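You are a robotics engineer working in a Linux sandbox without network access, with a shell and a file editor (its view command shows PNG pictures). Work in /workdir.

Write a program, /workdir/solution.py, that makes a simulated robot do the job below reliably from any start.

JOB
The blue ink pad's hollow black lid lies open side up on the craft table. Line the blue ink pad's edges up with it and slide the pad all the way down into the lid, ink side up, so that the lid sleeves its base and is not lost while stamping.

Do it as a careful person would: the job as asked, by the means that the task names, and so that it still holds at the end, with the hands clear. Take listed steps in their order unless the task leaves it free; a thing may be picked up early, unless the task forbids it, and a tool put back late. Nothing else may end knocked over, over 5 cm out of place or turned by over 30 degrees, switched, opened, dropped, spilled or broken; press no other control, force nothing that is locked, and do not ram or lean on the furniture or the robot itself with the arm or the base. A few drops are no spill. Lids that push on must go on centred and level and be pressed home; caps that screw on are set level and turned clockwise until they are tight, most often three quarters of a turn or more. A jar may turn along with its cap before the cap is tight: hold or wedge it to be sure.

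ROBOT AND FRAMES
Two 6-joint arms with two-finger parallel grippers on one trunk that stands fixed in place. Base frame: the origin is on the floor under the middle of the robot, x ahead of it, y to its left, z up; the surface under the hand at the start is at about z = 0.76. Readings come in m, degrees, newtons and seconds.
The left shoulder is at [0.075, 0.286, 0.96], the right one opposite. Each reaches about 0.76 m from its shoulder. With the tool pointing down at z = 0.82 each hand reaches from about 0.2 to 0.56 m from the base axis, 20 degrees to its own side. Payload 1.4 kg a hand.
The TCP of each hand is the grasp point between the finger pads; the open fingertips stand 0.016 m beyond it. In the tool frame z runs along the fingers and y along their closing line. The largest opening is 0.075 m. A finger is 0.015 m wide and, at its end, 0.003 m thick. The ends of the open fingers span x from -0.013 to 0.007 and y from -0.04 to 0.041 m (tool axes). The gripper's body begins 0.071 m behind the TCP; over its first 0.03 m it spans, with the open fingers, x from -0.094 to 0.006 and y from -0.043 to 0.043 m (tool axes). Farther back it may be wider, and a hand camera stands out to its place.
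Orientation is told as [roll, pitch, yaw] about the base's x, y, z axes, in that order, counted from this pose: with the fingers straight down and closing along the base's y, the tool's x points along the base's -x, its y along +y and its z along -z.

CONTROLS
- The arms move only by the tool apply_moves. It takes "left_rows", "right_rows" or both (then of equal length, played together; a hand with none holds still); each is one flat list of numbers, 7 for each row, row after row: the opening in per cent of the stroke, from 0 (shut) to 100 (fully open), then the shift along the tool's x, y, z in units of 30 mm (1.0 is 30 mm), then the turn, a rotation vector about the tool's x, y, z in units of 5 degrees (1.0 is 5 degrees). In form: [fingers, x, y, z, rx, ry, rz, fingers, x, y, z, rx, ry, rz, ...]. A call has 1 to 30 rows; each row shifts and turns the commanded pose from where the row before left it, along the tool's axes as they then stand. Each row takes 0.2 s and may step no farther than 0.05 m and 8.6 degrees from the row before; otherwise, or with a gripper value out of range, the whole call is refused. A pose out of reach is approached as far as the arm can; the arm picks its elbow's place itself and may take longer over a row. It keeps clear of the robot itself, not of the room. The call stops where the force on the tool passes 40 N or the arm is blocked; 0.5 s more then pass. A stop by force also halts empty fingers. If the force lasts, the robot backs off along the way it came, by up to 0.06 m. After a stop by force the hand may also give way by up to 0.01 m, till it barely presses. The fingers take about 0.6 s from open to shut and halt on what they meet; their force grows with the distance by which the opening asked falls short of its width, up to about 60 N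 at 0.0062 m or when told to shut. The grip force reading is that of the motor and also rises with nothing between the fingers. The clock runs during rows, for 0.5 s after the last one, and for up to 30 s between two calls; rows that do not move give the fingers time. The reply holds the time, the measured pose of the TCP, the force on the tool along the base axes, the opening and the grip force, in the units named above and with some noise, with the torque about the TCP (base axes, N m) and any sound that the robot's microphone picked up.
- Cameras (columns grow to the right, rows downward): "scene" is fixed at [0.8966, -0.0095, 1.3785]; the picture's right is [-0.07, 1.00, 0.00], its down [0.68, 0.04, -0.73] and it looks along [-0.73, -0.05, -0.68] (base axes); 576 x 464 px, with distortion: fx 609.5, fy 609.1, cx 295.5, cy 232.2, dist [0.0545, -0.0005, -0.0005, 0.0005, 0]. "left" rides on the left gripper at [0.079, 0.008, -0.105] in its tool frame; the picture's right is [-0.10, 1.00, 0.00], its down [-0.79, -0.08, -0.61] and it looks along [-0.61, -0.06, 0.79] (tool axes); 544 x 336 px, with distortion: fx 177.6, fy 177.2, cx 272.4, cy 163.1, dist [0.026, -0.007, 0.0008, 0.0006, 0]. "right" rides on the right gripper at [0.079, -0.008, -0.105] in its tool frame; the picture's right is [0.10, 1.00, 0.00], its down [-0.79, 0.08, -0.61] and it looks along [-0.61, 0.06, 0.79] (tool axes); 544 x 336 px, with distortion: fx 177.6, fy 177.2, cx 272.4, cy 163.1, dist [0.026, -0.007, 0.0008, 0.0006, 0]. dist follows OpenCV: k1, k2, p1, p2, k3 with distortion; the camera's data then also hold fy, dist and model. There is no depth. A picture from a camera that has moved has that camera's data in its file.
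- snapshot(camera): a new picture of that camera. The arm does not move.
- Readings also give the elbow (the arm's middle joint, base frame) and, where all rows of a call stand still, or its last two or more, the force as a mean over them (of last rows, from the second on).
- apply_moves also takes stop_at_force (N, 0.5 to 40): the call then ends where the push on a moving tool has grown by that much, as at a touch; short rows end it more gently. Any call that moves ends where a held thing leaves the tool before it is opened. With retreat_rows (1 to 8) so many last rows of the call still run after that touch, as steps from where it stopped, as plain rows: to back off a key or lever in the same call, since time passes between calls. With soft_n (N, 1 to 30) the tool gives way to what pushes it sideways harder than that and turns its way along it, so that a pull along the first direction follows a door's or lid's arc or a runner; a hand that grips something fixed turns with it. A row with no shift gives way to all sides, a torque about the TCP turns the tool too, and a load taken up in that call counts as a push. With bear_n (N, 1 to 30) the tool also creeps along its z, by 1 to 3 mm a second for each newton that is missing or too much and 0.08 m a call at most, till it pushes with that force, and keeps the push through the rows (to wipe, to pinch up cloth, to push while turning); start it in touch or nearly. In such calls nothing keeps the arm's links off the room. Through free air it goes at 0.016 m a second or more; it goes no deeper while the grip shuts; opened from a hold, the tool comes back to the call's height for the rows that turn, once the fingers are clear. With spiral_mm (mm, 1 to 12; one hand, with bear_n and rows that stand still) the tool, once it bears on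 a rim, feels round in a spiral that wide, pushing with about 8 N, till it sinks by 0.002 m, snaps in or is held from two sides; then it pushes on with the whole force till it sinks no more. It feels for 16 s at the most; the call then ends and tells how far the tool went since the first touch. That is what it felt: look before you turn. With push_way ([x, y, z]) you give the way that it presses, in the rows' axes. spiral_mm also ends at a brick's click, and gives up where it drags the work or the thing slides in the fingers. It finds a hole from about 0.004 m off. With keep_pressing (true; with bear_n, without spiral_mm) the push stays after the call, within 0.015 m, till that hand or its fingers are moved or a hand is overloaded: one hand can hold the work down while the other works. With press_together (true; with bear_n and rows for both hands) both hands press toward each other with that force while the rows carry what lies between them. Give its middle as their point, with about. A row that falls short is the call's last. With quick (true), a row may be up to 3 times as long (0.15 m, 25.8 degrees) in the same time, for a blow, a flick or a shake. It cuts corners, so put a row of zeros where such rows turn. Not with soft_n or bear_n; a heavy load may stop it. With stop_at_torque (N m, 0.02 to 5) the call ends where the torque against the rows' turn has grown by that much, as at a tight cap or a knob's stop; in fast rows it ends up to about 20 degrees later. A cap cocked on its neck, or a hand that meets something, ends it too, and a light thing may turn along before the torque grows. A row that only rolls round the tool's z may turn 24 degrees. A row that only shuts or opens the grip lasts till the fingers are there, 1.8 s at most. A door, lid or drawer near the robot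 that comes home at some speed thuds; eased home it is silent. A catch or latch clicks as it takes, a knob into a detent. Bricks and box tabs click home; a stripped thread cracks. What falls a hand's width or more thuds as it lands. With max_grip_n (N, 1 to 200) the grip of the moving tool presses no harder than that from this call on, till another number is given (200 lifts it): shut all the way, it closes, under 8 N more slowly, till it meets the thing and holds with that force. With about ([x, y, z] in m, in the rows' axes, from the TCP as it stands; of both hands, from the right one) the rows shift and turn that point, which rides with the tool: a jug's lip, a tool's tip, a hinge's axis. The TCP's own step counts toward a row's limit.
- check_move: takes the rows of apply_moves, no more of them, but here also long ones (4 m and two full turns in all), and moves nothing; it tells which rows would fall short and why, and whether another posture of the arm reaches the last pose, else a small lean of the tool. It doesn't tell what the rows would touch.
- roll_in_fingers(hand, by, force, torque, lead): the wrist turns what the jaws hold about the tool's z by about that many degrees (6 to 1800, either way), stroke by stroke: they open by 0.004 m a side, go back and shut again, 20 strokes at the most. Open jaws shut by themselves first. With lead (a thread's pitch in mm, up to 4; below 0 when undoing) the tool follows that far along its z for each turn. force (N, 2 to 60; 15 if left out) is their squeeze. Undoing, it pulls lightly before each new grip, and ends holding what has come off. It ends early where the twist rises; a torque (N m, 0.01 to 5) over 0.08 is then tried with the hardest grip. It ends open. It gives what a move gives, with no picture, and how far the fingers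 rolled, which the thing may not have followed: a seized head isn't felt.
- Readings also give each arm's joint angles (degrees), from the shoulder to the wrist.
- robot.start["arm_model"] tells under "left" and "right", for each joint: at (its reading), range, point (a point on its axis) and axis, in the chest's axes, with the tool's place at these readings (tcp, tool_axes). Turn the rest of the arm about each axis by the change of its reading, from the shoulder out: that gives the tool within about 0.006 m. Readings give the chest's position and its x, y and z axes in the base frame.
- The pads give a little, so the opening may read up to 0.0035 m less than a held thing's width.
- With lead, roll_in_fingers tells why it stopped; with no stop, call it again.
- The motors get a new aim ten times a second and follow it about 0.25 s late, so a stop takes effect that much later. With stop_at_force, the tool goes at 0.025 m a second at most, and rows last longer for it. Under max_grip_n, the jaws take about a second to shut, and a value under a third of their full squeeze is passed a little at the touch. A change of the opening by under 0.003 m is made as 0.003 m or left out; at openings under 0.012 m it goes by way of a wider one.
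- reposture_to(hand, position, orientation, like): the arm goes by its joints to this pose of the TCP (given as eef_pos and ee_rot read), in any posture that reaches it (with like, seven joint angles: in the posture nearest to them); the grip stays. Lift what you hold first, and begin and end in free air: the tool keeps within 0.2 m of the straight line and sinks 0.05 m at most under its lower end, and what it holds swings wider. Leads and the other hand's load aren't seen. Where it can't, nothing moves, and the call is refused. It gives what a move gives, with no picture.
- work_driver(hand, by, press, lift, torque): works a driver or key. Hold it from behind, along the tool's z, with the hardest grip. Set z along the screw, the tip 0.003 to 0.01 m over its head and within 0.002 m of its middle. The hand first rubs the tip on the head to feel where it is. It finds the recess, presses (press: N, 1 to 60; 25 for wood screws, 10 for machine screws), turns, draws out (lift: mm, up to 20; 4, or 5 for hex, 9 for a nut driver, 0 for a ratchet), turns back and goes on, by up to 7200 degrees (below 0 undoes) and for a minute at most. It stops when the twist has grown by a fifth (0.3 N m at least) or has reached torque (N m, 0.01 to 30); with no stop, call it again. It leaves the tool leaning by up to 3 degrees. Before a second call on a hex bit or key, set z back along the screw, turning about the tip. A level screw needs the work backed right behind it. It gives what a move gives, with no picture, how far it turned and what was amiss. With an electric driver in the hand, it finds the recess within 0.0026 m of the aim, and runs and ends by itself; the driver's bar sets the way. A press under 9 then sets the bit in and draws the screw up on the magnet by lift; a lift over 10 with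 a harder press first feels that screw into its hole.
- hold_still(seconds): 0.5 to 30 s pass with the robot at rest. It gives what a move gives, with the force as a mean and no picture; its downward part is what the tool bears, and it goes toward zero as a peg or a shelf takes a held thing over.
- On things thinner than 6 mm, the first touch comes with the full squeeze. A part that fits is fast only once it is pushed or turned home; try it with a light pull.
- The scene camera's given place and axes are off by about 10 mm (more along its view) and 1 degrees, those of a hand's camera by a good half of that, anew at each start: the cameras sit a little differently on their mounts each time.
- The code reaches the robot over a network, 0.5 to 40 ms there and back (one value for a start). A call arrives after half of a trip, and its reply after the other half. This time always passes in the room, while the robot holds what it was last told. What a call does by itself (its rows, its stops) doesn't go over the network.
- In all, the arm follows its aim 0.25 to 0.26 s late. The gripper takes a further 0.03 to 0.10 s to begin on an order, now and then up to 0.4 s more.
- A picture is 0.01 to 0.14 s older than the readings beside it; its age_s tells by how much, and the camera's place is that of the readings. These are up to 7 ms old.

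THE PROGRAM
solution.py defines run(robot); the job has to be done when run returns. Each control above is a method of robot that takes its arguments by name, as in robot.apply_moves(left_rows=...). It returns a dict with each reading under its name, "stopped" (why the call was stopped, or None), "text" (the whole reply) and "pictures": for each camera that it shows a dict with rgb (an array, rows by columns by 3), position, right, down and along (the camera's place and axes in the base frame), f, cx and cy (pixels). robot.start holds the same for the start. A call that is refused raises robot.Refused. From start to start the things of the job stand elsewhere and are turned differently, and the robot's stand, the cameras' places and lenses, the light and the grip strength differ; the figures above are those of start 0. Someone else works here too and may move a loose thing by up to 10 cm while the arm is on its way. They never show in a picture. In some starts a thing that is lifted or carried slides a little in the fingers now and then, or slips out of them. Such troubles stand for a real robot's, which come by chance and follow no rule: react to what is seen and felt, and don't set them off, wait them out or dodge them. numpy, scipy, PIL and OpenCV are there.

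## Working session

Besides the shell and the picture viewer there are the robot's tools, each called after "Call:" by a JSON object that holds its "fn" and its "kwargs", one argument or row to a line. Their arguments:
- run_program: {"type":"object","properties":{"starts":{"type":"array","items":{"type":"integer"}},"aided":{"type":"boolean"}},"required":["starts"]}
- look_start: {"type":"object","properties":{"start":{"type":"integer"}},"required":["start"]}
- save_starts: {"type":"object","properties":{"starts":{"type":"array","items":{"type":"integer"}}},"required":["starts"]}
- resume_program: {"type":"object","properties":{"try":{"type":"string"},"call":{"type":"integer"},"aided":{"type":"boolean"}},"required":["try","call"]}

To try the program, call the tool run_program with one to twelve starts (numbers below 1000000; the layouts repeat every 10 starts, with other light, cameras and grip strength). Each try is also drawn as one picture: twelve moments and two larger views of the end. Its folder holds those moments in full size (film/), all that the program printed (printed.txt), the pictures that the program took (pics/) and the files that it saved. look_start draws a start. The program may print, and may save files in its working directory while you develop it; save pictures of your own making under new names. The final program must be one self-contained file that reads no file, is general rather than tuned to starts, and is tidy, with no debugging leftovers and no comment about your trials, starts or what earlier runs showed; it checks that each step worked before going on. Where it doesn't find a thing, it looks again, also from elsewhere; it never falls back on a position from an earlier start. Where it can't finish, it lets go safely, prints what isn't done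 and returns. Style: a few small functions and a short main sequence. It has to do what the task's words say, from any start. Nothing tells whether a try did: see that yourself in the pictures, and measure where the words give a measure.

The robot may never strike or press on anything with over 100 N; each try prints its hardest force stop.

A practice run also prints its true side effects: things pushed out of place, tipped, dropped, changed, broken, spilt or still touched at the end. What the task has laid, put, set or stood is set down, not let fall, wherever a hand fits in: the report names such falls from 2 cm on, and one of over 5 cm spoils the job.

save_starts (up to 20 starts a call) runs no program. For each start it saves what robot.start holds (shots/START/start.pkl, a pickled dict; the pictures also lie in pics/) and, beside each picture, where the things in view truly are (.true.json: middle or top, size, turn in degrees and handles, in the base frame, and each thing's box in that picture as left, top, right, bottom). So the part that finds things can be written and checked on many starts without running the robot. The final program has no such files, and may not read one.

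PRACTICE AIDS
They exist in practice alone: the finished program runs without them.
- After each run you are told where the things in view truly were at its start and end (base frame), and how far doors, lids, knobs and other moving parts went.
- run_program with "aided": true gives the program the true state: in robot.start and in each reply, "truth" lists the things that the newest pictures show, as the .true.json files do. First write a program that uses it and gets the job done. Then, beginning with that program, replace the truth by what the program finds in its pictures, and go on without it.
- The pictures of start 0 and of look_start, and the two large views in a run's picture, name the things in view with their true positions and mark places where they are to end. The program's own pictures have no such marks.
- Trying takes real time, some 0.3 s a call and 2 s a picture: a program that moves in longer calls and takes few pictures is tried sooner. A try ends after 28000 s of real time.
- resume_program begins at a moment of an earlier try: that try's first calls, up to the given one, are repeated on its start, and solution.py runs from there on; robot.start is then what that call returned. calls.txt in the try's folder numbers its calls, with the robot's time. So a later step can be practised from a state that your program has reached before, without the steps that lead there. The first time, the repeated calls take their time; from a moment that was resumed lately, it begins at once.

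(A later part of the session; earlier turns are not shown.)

Call:
{"fn": "run_program", "kwargs": {
  "starts": [5754,300,311,322,333,344,355,366,377,388,399,409],
  "aided": true
}}

```text
start 5754: the program ran to its end; ended at 64 s after 64 calls; force stops 0; side effects: none; picture: runs/039_start5754/film.png
truly, at the start (base frame, m): ink pad middle [0.41, -0.042, 0.767], turned -135.0 degrees; ink pad lid middle [0.53, 0.05, 0.765], turned -105.0 degrees; fine paint brush middle [0.492, -0.317, 0.763], turned -41.0 degrees; thin paint brush middle [0.5, -0.337, 0.764], turned -38.0 degrees; medium paint brush middle [0.52, -0.33, 0.765], turned -45.0 degrees; thick paint brush middle [0.494, -0.357, 0.766], turned -30.0 degrees; narrow brush towel middle [0.523, -0.342, 0.76], its own corners [[0.468, -0.234, 0.76], [0.413, -0.291, 0.76], [0.578, -0.45, 0.762], [0.633, -0.392, 0.761]], 100% lying open; practice card middle [0.601, -0.191, 0.76], turned -131.0 degrees; bottom-edge tape strip middle [0.36, -0.459, 0.764], turned -121.0 degrees; left-edge tape strip middle [0.449, -0.45, 0.764], turned 149.0 degrees; white wax crayon middle [0.418, -0.482, 0.768], turned 48.0 degrees; watercolour card middle [0.419, -0.496, 0.764], turned -121.0 degrees; large craft mat middle [0.41, -0.499, 0.761], turned -133.0 degrees; small craft mat middle [0.421, -0.497, 0.762], turned -121.0 degrees; flat greeting card middle [0.686, -0.078, 0.76], turned -138.0 degrees
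truly, at the end (base frame, m): ink pad middle [0.527, 0.045, 0.768], turned -106.0 degrees; ink pad lid middle [0.527, 0.045, 0.765], turned -106.0 degrees; bottom-edge tape strip middle [0.36, -0.459, 0.764], turned -121.0 degrees; white wax crayon middle [0.418, -0.482, 0.768], turned 48.0 degrees; large craft mat middle [0.41, -0.499, 0.761], turned -133.0 degrees; watercolour card middle [0.419, -0.496, 0.764], turned -121.0 degrees; crimson paint pan middle [0.24, -0.57, 0.766], turned -146.0 degrees; small craft mat middle [0.421, -0.497, 0.762], turned -121.0 degrees; left-edge tape strip middle [0.449, -0.45, 0.764], turned 149.0 degrees; mixing flap middle [0.175, -0.558, 0.771], turned to 180.0 degrees (shut 0.0, open 180.0); right-edge tape strip middle [0.392, -0.543, 0.764], turned 149.0 degrees; dark violet paint pan middle [0.223, -0.582, 0.766], turned -146.0 degrees; teal paint pan middle [0.259, -0.6, 0.766], turned -146.0 degrees; orange pan of yellow paint middle [0.207, -0.592, 0.766], turned -146.0 degrees; ochre paint pan middle [0.242, -0.611, 0.766], turned -146.0 degrees; thick paint brush middle [0.494, -0.357, 0.766], turned -30.0 degrees
truly, parts that move: mixing flap turns from 0 (shut) to 180 (open) degrees: 180 at the start, 180 to 180 on the way, 180 at the end
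The pad is seated in its lid.

start 300: the program ran to its end; ended at 56 s after 51 calls; force stops 0; side effects: none; picture: runs/039_start300/film.png
truly, at the start (base frame, m): ink pad middle [0.41, -0.113, 0.767], turned -135.0 degrees; ink pad lid middle [0.53, -0.021, 0.765], turned -105.0 degrees; fine paint brush middle [0.492, -0.388, 0.763], turned -41.0 degrees; thin paint brush middle [0.5, -0.408, 0.764], turned -38.0 degrees; medium paint brush middle [0.52, -0.401, 0.765], turned -45.0 degrees; thick paint brush middle [0.494, -0.427, 0.766], turned -30.0 degrees; practice card middle [0.601, -0.262, 0.76], turned -131.0 degrees; narrow brush towel middle [0.523, -0.412, 0.76], its own corners [[0.468, -0.304, 0.76], [0.413, -0.362, 0.76], [0.578, -0.52, 0.762], [0.633, -0.463, 0.761]], 100% lying open; bottom-edge tape strip middle [0.36, -0.53, 0.764], turned -121.0 degrees
truly, at the end (base frame, m): ink pad middle [0.528, -0.022, 0.768], turned -105.0 degrees; ink pad lid middle [0.529, -0.022, 0.765], turned -105.0 degrees; bottom-edge tape strip middle [0.36, -0.53, 0.764], turned -121.0 degrees; white wax crayon middle [0.418, -0.552, 0.768], turned 48.0 degrees; left-edge tape strip middle [0.449, -0.521, 0.764], turned 149.0 degrees; fine paint brush middle [0.492, -0.388, 0.763], turned -41.0 degrees; large craft mat middle [0.41, -0.57, 0.761], turned -133.0 degrees; watercolour card middle [0.42, -0.566, 0.764], turned -121.0 degrees; small craft mat middle [0.421, -0.568, 0.762], turned -121.0 degrees; thick paint brush middle [0.494, -0.427, 0.766], turned -30.0 degrees; thin paint brush middle [0.5, -0.408, 0.764], turned -38.0 degrees; crimson paint pan middle [0.24, -0.641, 0.766], turned -146.0 degrees;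 right-edge tape strip middle [0.392, -0.614, 0.764], turned 149.0 degrees; medium paint brush middle [0.52, -0.401, 0.765], turned -45.0 degrees; mixing flap middle [0.175, -0.629, 0.771], turned to 180.0 degrees (shut 0.0, open 180.0); narrow brush towel middle [0.523, -0.412, 0.76], its own corners [[0.468, -0.304, 0.76], [0.413, -0.362, 0.76], [0.578, -0.52, 0.762], [0.633, -0.463, 0.761]], 100% lying open
truly, parts that move: mixing flap turns from 0 (shut) to 180 (open) degrees: 180 at the start, 180 to 180 on the way, 180 at the end
The pad is seated in its lid.

start 311: the program ran to its end; ended at 60 s after 56 calls; force stops 0; side effects: none; picture: runs/039_start311/film.png
truly, at the start (base frame, m): ink pad middle [0.446, -0.148, 0.767], turned -135.0 degrees; ink pad lid middle [0.566, -0.056, 0.765], turned -105.0 degrees; fine paint brush middle [0.527, -0.423, 0.763], turned -41.0 degrees; thin paint brush middle [0.535, -0.443, 0.764], turned -38.0 degrees; medium paint brush middle [0.555, -0.436, 0.765], turned -45.0 degrees; thick paint brush middle [0.529, -0.463, 0.766], turned -30.0 degrees; narrow brush towel middle [0.558, -0.448, 0.76], its own corners [[0.504, -0.34, 0.76], [0.448, -0.397, 0.76], [0.613, -0.556, 0.762], [0.668, -0.498, 0.761]], 100% lying open; bottom-edge tape strip middle [0.396, -0.565, 0.764], turned -121.0 degrees; practice card middle [0.636, -0.297, 0.76], turned -131.0 degrees; left-edge tape strip middle [0.485, -0.556, 0.764], turned 149.0 degrees; white wax crayon middle [0.453, -0.588, 0.768], turned 48.0 degrees; watercolour card middle [0.455, -0.602, 0.764], turned -121.0 degrees; large craft mat middle [0.446, -0.605, 0.761], turned -133.0 degrees; small craft mat middle [0.456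, -0.603, 0.762], turned -121.0 degrees
truly, at the end (base frame, m): ink pad middle [0.565, -0.057, 0.768], turned -106.0 degrees; ink pad lid middle [0.564, -0.057, 0.765], turned -105.0 degrees; bottom-edge tape strip middle [0.396, -0.565, 0.764], turned -121.0 degrees; fine paint brush middle [0.527, -0.423, 0.763], turned -41.0 degrees; white wax crayon middle [0.453, -0.588, 0.768], turned 48.0 degrees; left-edge tape strip middle [0.485, -0.556, 0.764], turned 149.0 degrees; thin paint brush middle [0.535, -0.443, 0.764], turned -38.0 degrees; thick paint brush middle [0.529, -0.463, 0.766], turned -30.0 degrees; large craft mat middle [0.446, -0.605, 0.761], turned -133.0 degrees; watercolour card middle [0.455, -0.602, 0.764], turned -121.0 degrees; small craft mat middle [0.456, -0.603, 0.762], turned -121.0 degrees; mixing flap middle [0.21, -0.664, 0.771], turned to 180.0 degrees (shut 0.0, open 180.0); medium paint brush middle [0.555, -0.436, 0.765], turned -45.0 degrees; crimson paint pan middle [0.276, -0.676, 0.766], turned -146.0 degrees; narrow brush towel middle [0.558, -0.448, 0.76], its own corners [[0.504, -0.34, 0.76], [0.448, -0.397, 0.76], [0.613, -0.556, 0.762], [0.668, -0.498, 0.761]], 100% lying open; dark violet paint pan middle [0.258, -0.688, 0.766], turned -146.0 degrees
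truly, parts that move: mixing flap turns from 0 (shut) to 180 (open) degrees: 180 at the start, 180 to 180 on the way, 180 at the end
The pad is seated in its lid.

start 322: the program ran to its end; ended at 65 s after 62 calls; force stops 0; side effects: none; picture: runs/039_start322/film.png
truly, at the start (base frame, m): ink pad middle [0.41, 0.028, 0.767], turned -135.0 degrees; ink pad lid middle [0.53, 0.12, 0.765], turned -105.0 degrees; fine paint brush middle [0.492, -0.246, 0.763], turned -41.0 degrees; thin paint brush middle [0.5, -0.266, 0.764], turned -38.0 degrees; medium paint brush middle [0.52, -0.259, 0.765], turned -45.0 degrees; thick paint brush middle [0.494, -0.286, 0.766], turned -30.0 degrees; narrow brush towel middle [0.523, -0.271, 0.76], its own corners [[0.468, -0.163, 0.76], [0.413, -0.22, 0.76], [0.578, -0.379, 0.762], [0.633, -0.322, 0.761]], 100% lying open; practice card middle [0.601, -0.12, 0.76], turned -131.0 degrees; bottom-edge tape strip middle [0.36, -0.388, 0.764], turned -121.0 degrees; left-edge tape strip middle [0.449, -0.379, 0.764], turned 149.0 degrees; white wax crayon middle [0.418, -0.411, 0.768], turned 48.0 degrees; watercolour card middle [0.419, -0.425, 0.764], turned -121.0 degrees; large craft mat middle [0.41, -0.428, 0.761], turned -133.0 degrees; small craft mat middle [0.421, -0.427, 0.762], turned -121.0 degrees; flat greeting card middle [0.686, -0.007, 0.76], turned -138.0 degrees; right-edge tape strip middle [0.392, -0.472, 0.764], turned 149.0 degrees
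truly, at the end (base frame, m): ink pad middle [0.529, 0.12, 0.768], turned -105.0 degrees; ink pad lid middle [0.53, 0.12, 0.765], turned -105.0 degrees; bottom-edge tape strip middle [0.36, -0.388, 0.764], turned -121.0 degrees; crimson paint pan middle [0.24, -0.499, 0.766], turned -146.0 degrees; dark violet paint pan middle [0.223, -0.511, 0.766], turned -146.0 degrees; mixing flap middle [0.175, -0.487, 0.771], turned to 180.0 degrees (shut 0.0, open 180.0); white wax crayon middle [0.418, -0.411, 0.768], turned 48.0 degrees; teal paint pan middle [0.259, -0.529, 0.766], turned -146.0 degrees; right-edge tape strip middle [0.392, -0.472, 0.764], turned 149.0 degrees; large craft mat middle [0.41, -0.428, 0.761], turned -133.0 degrees; orange pan of yellow paint middle [0.207, -0.522, 0.766], turned -146.0 degrees; watercolour card middle [0.419, -0.425, 0.764], turned -121.0 degrees; ochre paint pan middle [0.242, -0.54, 0.766], turned -146.0 degrees; small craft mat middle [0.421, -0.427, 0.762], turned -121.0 degrees; blue paint pan middle [0.228, -0.55, 0.766], turned -146.0 degrees; watercolour tin middle [0.211, -0.54, 0.766], turned -146.0 degrees
truly, parts that move: mixing flap turns from 0 (shut) to 180 (open) degrees: 180 at the start, 180 to 180 on the way, 180 at the end
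Starting over: the pad is not where it was.
The pad is seated in its lid.

start 333: the program ran to its end; ended at 58 s after 55 calls; force stops 0; side effects: none; picture: runs/039_start333/film.png
truly, at the start (base frame, m): ink pad middle [0.41, -0.042, 0.767], turned -135.0 degrees; ink pad lid middle [0.53, 0.05, 0.765], turned -105.0 degrees; fine paint brush middle [0.492, -0.317, 0.763], turned -41.0 degrees; thin paint brush middle [0.5, -0.337, 0.764], turned -38.0 degrees; medium paint brush middle [0.52, -0.33, 0.765], turned -45.0 degrees; thick paint brush middle [0.494, -0.357, 0.766], turned -30.0 degrees; practice card middle [0.601, -0.191, 0.76], turned -131.0 degrees; narrow brush towel middle [0.523, -0.342, 0.76], its own corners [[0.468, -0.234, 0.76], [0.413, -0.291, 0.76], [0.578, -0.45, 0.762], [0.633, -0.392, 0.761]], 100% lying open; bottom-edge tape strip middle [0.36, -0.459, 0.764], turned -121.0 degrees; left-edge tape strip middle [0.449, -0.45, 0.764], turned 149.0 degrees; white wax crayon middle [0.418, -0.482, 0.768], turned 48.0 degrees; watercolour card middle [0.419, -0.496, 0.764], turned -121.0 degrees; large craft mat middle [0.41, -0.499, 0.761], turned -133.0 degrees; small craft mat middle [0.421, -0.497, 0.762], turned -121.0 degrees; flat greeting card middle [0.686, -0.078, 0.76], turned -138.0 degrees
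truly, at the end (base frame, m): ink pad middle [0.529, 0.049, 0.768], turned -105.0 degrees; ink pad lid middle [0.53, 0.049, 0.765], turned -105.0 degrees; bottom-edge tape strip middle [0.36, -0.459, 0.764], turned -121.0 degrees; white wax crayon middle [0.418, -0.482, 0.768], turned 48.0 degrees; large craft mat middle [0.41, -0.499, 0.761], turned -133.0 degrees; crimson paint pan middle [0.24, -0.57, 0.766], turned -146.0 degrees; watercolour card middle [0.419, -0.496, 0.764], turned -121.0 degrees; small craft mat middle [0.421, -0.497, 0.762], turned -121.0 degrees; mixing flap middle [0.175, -0.558, 0.771], turned to 180.0 degrees (shut 0.0, open 180.0); left-edge tape strip middle [0.449, -0.45, 0.764], turned 149.0 degrees; right-edge tape strip middle [0.392, -0.543, 0.764], turned 149.0 degrees; dark violet paint pan middle [0.223, -0.582, 0.766], turned -146.0 degrees; teal paint pan middle [0.259, -0.6, 0.766], turned -146.0 degrees; orange pan of yellow paint middle [0.207, -0.592, 0.766], turned -146.0 degrees; ochre paint pan middle [0.242, -0.611, 0.766], turned -146.0 degrees; pink paint pan middle [0.189, -0.605, 0.766], turned -146.0 degrees
truly, parts that move: mixing flap turns from 0 (shut) to 180 (open) degrees: 180 at the start, 180 to 180 on the way, 180 at the end
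The pad is seated in its lid.

start 344: the program ran to its end; ended at 113 s after 94 calls; force stops 0; side effects: none; picture: runs/039_start344/film.png
truly, at the start (base frame, m): ink pad middle [0.41, -0.042, 0.767], turned -135.0 degrees; ink pad lid middle [0.53, 0.049, 0.765], turned -105.0 degrees; fine paint brush middle [0.492, -0.317, 0.763], turned -41.0 degrees; thin paint brush middle [0.5, -0.337, 0.764], turned -38.0 degrees; medium paint brush middle [0.52, -0.33, 0.765], turned -45.0 degrees; thick paint brush middle [0.494, -0.357, 0.766], turned -30.0 degrees; narrow brush towel middle [0.523, -0.342, 0.76], its own corners [[0.468, -0.234, 0.76], [0.413, -0.291, 0.76], [0.578, -0.45, 0.762], [0.633, -0.392, 0.761]], 100% lying open; practice card middle [0.601, -0.191, 0.76], turned -131.0 degrees; bottom-edge tape strip middle [0.36, -0.459, 0.764], turned -121.0 degrees; left-edge tape strip middle [0.449, -0.45, 0.764], turned 149.0 degrees; white wax crayon middle [0.418, -0.482, 0.768], turned 48.0 degrees; watercolour card middle [0.419, -0.496, 0.764], turned -121.0 degrees; large craft mat middle [0.41, -0.499, 0.761], turned -133.0 degrees; small craft mat middle [0.421, -0.497, 0.762], turned -121.0 degrees; flat greeting card middle [0.686, -0.078, 0.76], turned -138.0 degrees
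truly, at the end (base frame, m): ink pad middle [0.526, 0.045, 0.768], turned -105.0 degrees; ink pad lid middle [0.527, 0.045, 0.765], turned -105.0 degrees; bottom-edge tape strip middle [0.36, -0.459, 0.764], turned -121.0 degrees; white wax crayon middle [0.418, -0.482, 0.768], turned 48.0 degrees; large craft mat middle [0.41, -0.499, 0.761], turned -133.0 degrees; watercolour card middle [0.419, -0.496, 0.764], turned -121.0 degrees; crimson paint pan middle [0.24, -0.57, 0.766], turned -146.0 degrees; small craft mat middle [0.421, -0.497, 0.762], turned -121.0 degrees; left-edge tape strip middle [0.449, -0.45, 0.764], turned 149.0 degrees; mixing flap middle [0.174, -0.558, 0.771], turned to 180.0 degrees (shut 0.0, open 180.0); right-edge tape strip middle [0.392, -0.543, 0.764], turned 149.0 degrees; dark violet paint pan middle [0.223, -0.582, 0.766], turned -146.0 degrees; teal paint pan middle [0.259, -0.6, 0.766], turned -146.0 degrees; orange pan of yellow paint middle [0.207, -0.592, 0.766], turned -146.0 degrees; ochre paint pan middle [0.242, -0.611, 0.766], turned -146.0 degrees; thick paint brush middle [0.494, -0.357, 0.766], turned -30.0 degrees
truly, parts that move: mixing flap turns from 0 (shut) to 180 (open) degrees: 180 at the start, 180 to 180 on the way, 180 at the end
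Starting over: the lid is not to be seen.
The pad is seated in its lid.

start 355: the program ran to its end; ended at 68 s after 67 calls; force stops 0; side effects: none; picture: runs/039_start355/film.png
truly, at the start (base frame, m): ink pad middle [0.375, -0.007, 0.767], turned -135.0 degrees; ink pad lid middle [0.495, 0.085, 0.765], turned -105.0 degrees; fine paint brush middle [0.457, -0.282, 0.763], turned -41.0 degrees; thin paint brush middle [0.465, -0.302, 0.764], turned -38.0 degrees; medium paint brush middle [0.485, -0.295, 0.765], turned -45.0 degrees; thick paint brush middle [0.458, -0.321, 0.766], turned -30.0 degrees; narrow brush towel middle [0.488, -0.306, 0.76], its own corners [[0.433, -0.198, 0.76], [0.378, -0.255, 0.76], [0.543, -0.414, 0.762], [0.598, -0.357, 0.761]], 100% lying open; practice card middle [0.566, -0.155, 0.76], turned -131.0 degrees; bottom-edge tape strip middle [0.325, -0.424, 0.764], turned -121.0 degrees; left-edge tape strip middle [0.414, -0.414, 0.764], turned 149.0 degrees; white wax crayon middle [0.382, -0.446, 0.768], turned 48.0 degrees; watercolour card middle [0.384, -0.46, 0.764], turned -121.0 degrees; small craft mat middle [0.385, -0.462, 0.762], turned -121.0 degrees; large craft mat middle [0.375, -0.464, 0.761], turned -133.0 degrees; flat greeting card middle [0.651, -0.042, 0.76], turned -138.0 degrees; sketching pencil middle [0.644, -0.318, 0.763], turned -53.0 degrees
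truly, at the end (base frame, m): ink pad middle [0.493, 0.084, 0.768], turned -105.0 degrees; ink pad lid middle [0.494, 0.084, 0.765], turned -105.0 degrees; bottom-edge tape strip middle [0.325, -0.424, 0.764], turned -121.0 degrees; white wax crayon middle [0.382, -0.446, 0.768], turned 48.0 degrees; large craft mat middle [0.375, -0.464, 0.761], turned -133.0 degrees; watercolour card middle [0.384, -0.46, 0.764], turned -121.0 degrees; small craft mat middle [0.385, -0.462, 0.762], turned -121.0 degrees; right-edge tape strip middle [0.357, -0.508, 0.764], turned 149.0 degrees; left-edge tape strip middle [0.414, -0.414, 0.764], turned 149.0 degrees; crimson paint pan middle [0.205, -0.535, 0.766], turned -146.0 degrees; teal paint pan middle [0.224, -0.564, 0.766], turned -146.0 degrees; mixing flap middle [0.139, -0.522, 0.771], turned to 180.0 degrees (shut 0.0, open 180.0); ochre paint pan middle [0.207, -0.575, 0.766], turned -146.0 degrees; top-edge tape strip middle [0.443, -0.496, 0.764], turned -121.0 degrees; watercolour tin middle [0.175, -0.576, 0.766], turned -146.0 degrees; thick paint brush middle [0.458, -0.321, 0.766], turned -30.0 degrees
truly, parts that move: mixing flap turns from 0 (shut) to 180 (open) degrees: 180 at the start, 180 to 180 on the way, 180 at the end
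The pad is seated in its lid.

start 366: the program ran to its end; ended at 58 s after 54 calls; force stops 0; side effects: none; picture: runs/039_start366/film.png
truly, at the start (base frame, m): ink pad middle [0.375, -0.007, 0.767], turned -135.0 degrees; ink pad lid middle [0.495, 0.085, 0.765], turned -105.0 degrees; fine paint brush middle [0.457, -0.282, 0.763], turned -41.0 degrees; practice card middle [0.566, -0.155, 0.76], turned -131.0 degrees; thin paint brush middle [0.465, -0.302, 0.764], turned -38.0 degrees; medium paint brush middle [0.485, -0.295, 0.765], turned -45.0 degrees; thick paint brush middle [0.458, -0.321, 0.766], turned -30.0 degrees; narrow brush towel middle [0.488, -0.306, 0.76], its own corners [[0.433, -0.198, 0.76], [0.378, -0.255, 0.76], [0.543, -0.414, 0.762], [0.598, -0.357, 0.761]], 100% lying open; bottom-edge tape strip middle [0.325, -0.424, 0.764], turned -121.0 degrees; flat greeting card middle [0.651, -0.042, 0.76], turned -138.0 degrees; left-edge tape strip middle [0.414, -0.414, 0.764], turned 149.0 degrees; white wax crayon middle [0.382, -0.446, 0.768], turned 48.0 degrees; watercolour card middle [0.384, -0.46, 0.764], turned -121.0 degrees; small craft mat middle [0.385, -0.462, 0.762], turned -121.0 degrees; large craft mat middle [0.375, -0.464, 0.761], turned -133.0 degrees; sketching pencil middle [0.644, -0.318, 0.763], turned -53.0 degrees
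truly, at the end (base frame, m): ink pad middle [0.492, 0.084, 0.768], turned -106.0 degrees; ink pad lid middle [0.493, 0.084, 0.765], turned -106.0 degrees; bottom-edge tape strip middle [0.325, -0.424, 0.764], turned -121.0 degrees; white wax crayon middle [0.382, -0.446, 0.768], turned 48.0 degrees; large craft mat middle [0.375, -0.464, 0.761], turned -133.0 degrees; watercolour card middle [0.384, -0.46, 0.764], turned -121.0 degrees; small craft mat middle [0.385, -0.462, 0.762], turned -121.0 degrees; right-edge tape strip middle [0.357, -0.508, 0.764], turned 149.0 degrees; left-edge tape strip middle [0.414, -0.414, 0.764], turned 149.0 degrees; crimson paint pan middle [0.205, -0.535, 0.766], turned -146.0 degrees; teal paint pan middle [0.224, -0.564, 0.766], turned -146.0 degrees; mixing flap middle [0.139, -0.522, 0.771], turned to 180.0 degrees (shut 0.0, open 180.0); ochre paint pan middle [0.207, -0.575, 0.766], turned -146.0 degrees; top-edge tape strip middle [0.443, -0.496, 0.764], turned -121.0 degrees; thick paint brush middle [0.458, -0.321, 0.766], turned -30.0 degrees; watercolour tin middle [0.175, -0.576, 0.766], turned -146.0 degrees
truly, parts that move: mixing flap turns from 0 (shut) to 180 (open) degrees: 180 at the start, 180 to 180 on the way, 180 at the end
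The pad is seated in its lid.

start 377: the program ran to its end; ended at 75 s after 75 calls; force stops 0; side effects: none; picture: runs/039_start377/film.png
truly, at the start (base frame, m): ink pad middle [0.41, -0.042, 0.767], turned -135.0 degrees; ink pad lid middle [0.53, 0.049, 0.765], turned -105.0 degrees; fine paint brush middle [0.492, -0.317, 0.763], turned -41.0 degrees; thin paint brush middle [0.5, -0.337, 0.764], turned -38.0 degrees; medium paint brush middle [0.52, -0.33, 0.765], turned -45.0 degrees; thick paint brush middle [0.494, -0.357, 0.766], turned -30.0 degrees; narrow brush towel middle [0.523, -0.342, 0.76], its own corners [[0.468, -0.234, 0.76], [0.413, -0.291, 0.76], [0.578, -0.45, 0.762], [0.633, -0.392, 0.761]], 100% lying open; practice card middle [0.601, -0.191, 0.76], turned -131.0 degrees; bottom-edge tape strip middle [0.36, -0.459, 0.764], turned -121.0 degrees; left-edge tape strip middle [0.449, -0.45, 0.764], turned 149.0 degrees; white wax crayon middle [0.418, -0.482, 0.768], turned 48.0 degrees; watercolour card middle [0.419, -0.496, 0.764], turned -121.0 degrees; small craft mat middle [0.421, -0.497, 0.762], turned -121.0 degrees; large craft mat middle [0.41, -0.499, 0.761], turned -133.0 degrees; flat greeting card middle [0.686, -0.078, 0.76], turned -138.0 degrees; right-edge tape strip middle [0.392, -0.543, 0.764], turned 149.0 degrees
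truly, at the end (base frame, m): ink pad middle [0.529, 0.048, 0.768], turned -105.0 degrees; ink pad lid middle [0.529, 0.049, 0.765], turned -105.0 degrees; bottom-edge tape strip middle [0.36, -0.459, 0.764], turned -121.0 degrees; white wax crayon middle [0.418, -0.482, 0.768], turned 48.0 degrees; large craft mat middle [0.41, -0.499, 0.761], turned -133.0 degrees; watercolour card middle [0.419, -0.496, 0.764], turned -121.0 degrees; crimson paint pan middle [0.24, -0.57, 0.766], turned -146.0 degrees; small craft mat middle [0.421, -0.497, 0.762], turned -121.0 degrees; left-edge tape strip middle [0.449, -0.45, 0.764], turned 149.0 degrees; mixing flap middle [0.174, -0.558, 0.771], turned to 180.0 degrees (shut 0.0, open 180.0); right-edge tape strip middle [0.392, -0.543, 0.764], turned 149.0 degrees; dark violet paint pan middle [0.223, -0.582, 0.766], turned -146.0 degrees; teal paint pan middle [0.259, -0.6, 0.766], turned -146.0 degrees; orange pan of yellow paint middle [0.207, -0.592, 0.766], turned -146.0 degrees; ochre paint pan middle [0.242, -0.611, 0.766], turned -146.0 degrees; pink paint pan middle [0.189, -0.605, 0.766], turned -146.0 degrees
truly, parts that move: mixing flap turns from 0 (shut) to 180 (open) degrees: 180 at the start, 180 to 180 on the way, 180 at the end
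Starting over: the left arm was stopped: stopped in row 13 (left hand): the held thing left the tool; the commanded pose is now the measured one.
The pad is seated in its lid.

start 388: the program ran to its end; ended at 49 s after 50 calls; force stops 0; side effects: none; picture: runs/039_start388/film.png
truly, at the start (base frame, m): ink pad middle [0.445, -0.148, 0.767], turned -135.0 degrees; ink pad lid middle [0.566, -0.057, 0.765], turned -105.0 degrees; fine paint brush middle [0.527, -0.423, 0.763], turned -41.0 degrees; thin paint brush middle [0.535, -0.443, 0.764], turned -38.0 degrees; medium paint brush middle [0.555, -0.436, 0.765], turned -45.0 degrees; thick paint brush middle [0.529, -0.463, 0.766], turned -30.0 degrees; narrow brush towel middle [0.558, -0.448, 0.76], its own corners [[0.503, -0.34, 0.76], [0.448, -0.397, 0.76], [0.613, -0.556, 0.762], [0.668, -0.498, 0.761]], 100% lying open; bottom-edge tape strip middle [0.396, -0.565, 0.764], turned -121.0 degrees; practice card middle [0.636, -0.297, 0.76], turned -131.0 degrees; left-edge tape strip middle [0.484, -0.556, 0.764], turned 149.0 degrees; white wax crayon middle [0.453, -0.588, 0.768], turned 48.0 degrees; watercolour card middle [0.455, -0.602, 0.764], turned -121.0 degrees
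truly, at the end (base frame, m): ink pad middle [0.564, -0.058, 0.768], turned -105.0 degrees; ink pad lid middle [0.564, -0.057, 0.765], turned -105.0 degrees; bottom-edge tape strip middle [0.396, -0.565, 0.764], turned -121.0 degrees; fine paint brush middle [0.527, -0.423, 0.763], turned -41.0 degrees; white wax crayon middle [0.453, -0.588, 0.768], turned 48.0 degrees; left-edge tape strip middle [0.484, -0.556, 0.764], turned 149.0 degrees; thin paint brush middle [0.535, -0.443, 0.764], turned -38.0 degrees; thick paint brush middle [0.529, -0.463, 0.766], turned -30.0 degrees; large craft mat middle [0.446, -0.605, 0.761], turned -133.0 degrees; watercolour card middle [0.455, -0.602, 0.764], turned -121.0 degrees; small craft mat middle [0.456, -0.603, 0.762], turned -121.0 degrees; mixing flap middle [0.21, -0.664, 0.771], turned to 180.0 degrees (shut 0.0, open 180.0); medium paint brush middle [0.555, -0.436, 0.765], turned -45.0 degrees; crimson paint pan middle [0.276, -0.676, 0.766], turned -146.0 degrees; narrow brush towel middle [0.558, -0.448, 0.76], its own corners [[0.503, -0.34, 0.76], [0.448, -0.397, 0.76], [0.613, -0.556, 0.762], [0.668, -0.498, 0.761]], 100% lying open; right-edge tape strip middle [0.427, -0.649, 0.764], turned 149.0 degrees
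truly, parts that move: mixing flap turns from 0 (shut) to 180 (open) degrees: 180 at the start, 180 to 180 on the way, 180 at the end
The pad is seated in its lid.

start 399: the program ran to its end; ended at 115 s after 116 calls; force stops 0; side effects: none; picture: runs/039_start399/film.png
truly, at the start (base frame, m): ink pad middle [0.516, 0.064, 0.767], turned -135.0 degrees; ink pad lid middle [0.636, 0.156, 0.765], turned -105.0 degrees; bottom-edge tape strip middle [0.466, -0.353, 0.764], turned -121.0 degrees; fine paint brush middle [0.598, -0.211, 0.763], turned -41.0 degrees; thin paint brush middle [0.606, -0.231, 0.764], turned -38.0 degrees; mixing flap middle [0.28, -0.452, 0.771], turned to 180.0 degrees (shut 0.0, open 180.0); thick paint brush middle [0.6, -0.251, 0.766], turned -30.0 degrees; medium paint brush middle [0.626, -0.224, 0.765], turned -45.0 degrees
truly, at the end (base frame, m): ink pad middle [0.636, 0.156, 0.768], turned -106.0 degrees; ink pad lid middle [0.636, 0.157, 0.765], turned -105.0 degrees; mixing flap middle [0.28, -0.452, 0.771], turned to 180.0 degrees (shut 0.0, open 180.0); dark violet paint pan middle [0.329, -0.476, 0.766], turned -146.0 degrees; crimson paint pan middle [0.346, -0.464, 0.766], turned -146.0 degrees; orange pan of yellow paint middle [0.313, -0.486, 0.766], turned -146.0 degrees; pink paint pan middle [0.295, -0.499, 0.766], turned -146.0 degrees; dark indigo paint pan middle [0.281, -0.508, 0.766], turned -146.0 degrees; watercolour tin middle [0.317, -0.505, 0.766], turned -146.0 degrees; brown paint pan middle [0.267, -0.517, 0.766], turned -146.0 degrees; ochre paint pan middle [0.348, -0.505, 0.766], turned -146.0 degrees; teal paint pan middle [0.365, -0.494, 0.766], turned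 -146.0 degrees; blue paint pan middle [0.334, -0.515, 0.766], turned -146.0 degrees; olive pan of lemon paint middle [0.319, -0.525, 0.766], turned -146.0 degrees; red paint pan middle [0.305, -0.534, 0.766], turned -146.0 degrees; dark green paint pan middle [0.288, -0.545, 0.766], turned -146.0 degrees
truly, parts that move: mixing flap turns from 0 (shut) to 180 (open) degrees: 180 at the start, 180 to 180 on the way, 180 at the end
Starting over: the left arm was stopped: stopped in row 10 (left hand): the held thing left the tool; the commanded pose is now the measured one.
The pad is seated in its lid.

start 409: the program ran to its end; ended at 103 s after 77 calls; force stops 0; side effects: none; picture: runs/039_start409/film.png
truly, at the start (base frame, m): ink pad middle [0.516, 0.064, 0.767], turned -135.0 degrees; ink pad lid middle [0.636, 0.156, 0.765], turned -105.0 degrees; bottom-edge tape strip middle [0.466, -0.353, 0.764], turned -121.0 degrees; fine paint brush middle [0.598, -0.211, 0.763], turned -41.0 degrees; thin paint brush middle [0.606, -0.231, 0.764], turned -38.0 degrees; thick paint brush middle [0.6, -0.251, 0.766], turned -30.0 degrees; medium paint brush middle [0.626, -0.224, 0.765], turned -45.0 degrees; mixing flap middle [0.281, -0.452, 0.771], turned to 180.0 degrees (shut 0.0, open 180.0)
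truly, at the end (base frame, m): ink pad middle [0.635, 0.16, 0.768], turned -106.0 degrees; ink pad lid middle [0.636, 0.16, 0.765], turned -105.0 degrees; mixing flap middle [0.281, -0.452, 0.771], turned to 180.0 degrees (shut 0.0, open 180.0); dark violet paint pan middle [0.329, -0.476, 0.766], turned -146.0 degrees; crimson paint pan middle [0.346, -0.464, 0.766], turned -146.0 degrees; orange pan of yellow paint middle [0.313, -0.486, 0.766], turned -146.0 degrees; pink paint pan middle [0.295, -0.499, 0.766], turned -146.0 degrees; dark indigo paint pan middle [0.281, -0.508, 0.766], turned -146.0 degrees; watercolour tin middle [0.317, -0.505, 0.766], turned -146.0 degrees; brown paint pan middle [0.268, -0.517, 0.766], turned -146.0 degrees; ochre paint pan middle [0.349, -0.505, 0.766], turned -146.0 degrees; teal paint pan middle [0.365, -0.494, 0.766], turned -146.0 degrees; blue paint pan middle [0.334, -0.515, 0.766], turned -146.0 degrees; olive pan of lemon paint middle [0.319, -0.525, 0.766], turned -146.0 degrees; red paint pan middle [0.305, -0.534, 0.766], turned -146.0 degrees; dark green paint pan middle [0.289, -0.545, 0.766], turned -146.0 degrees
truly, parts that move: mixing flap turns from 0 (shut) to 180 (open) degrees: 180 at the start, 180 to 180 on the way, 180 at the end; watercolour tin lid turns from 0 (shut) to 180 (open) degrees: 180 at the start, 180 to 180 on the way, 180 at the end
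Starting over: the pad is not where it was.
The pad is seated in its lid.
```

```bash
cd /workdir && cat dev/build.sh && dev/build.sh final && md5sum solution.py && wc -l solution.py && grep -n -i -E "truth|pickle|open\(|debug|imwrite|start [0-9]|trial" solution.py; python3 -m py_compile solution.py && echo ok
```

```text
#!/bin/bash
cd /workdir/dev
if [ "$1" = final ]; then cat p1_vision.py p2_arm.py p3_job.py > ../solution.py; else cat p1_vision.py p2_arm.py p3_job.py debug.py $1 > ../solution.py; fi
python3 -c "import ast;ast.parse(open('../solution.py').read())"
72fbee8fad566190277a1f3b8d988dd1  solution.py
772 solution.py
ok
```

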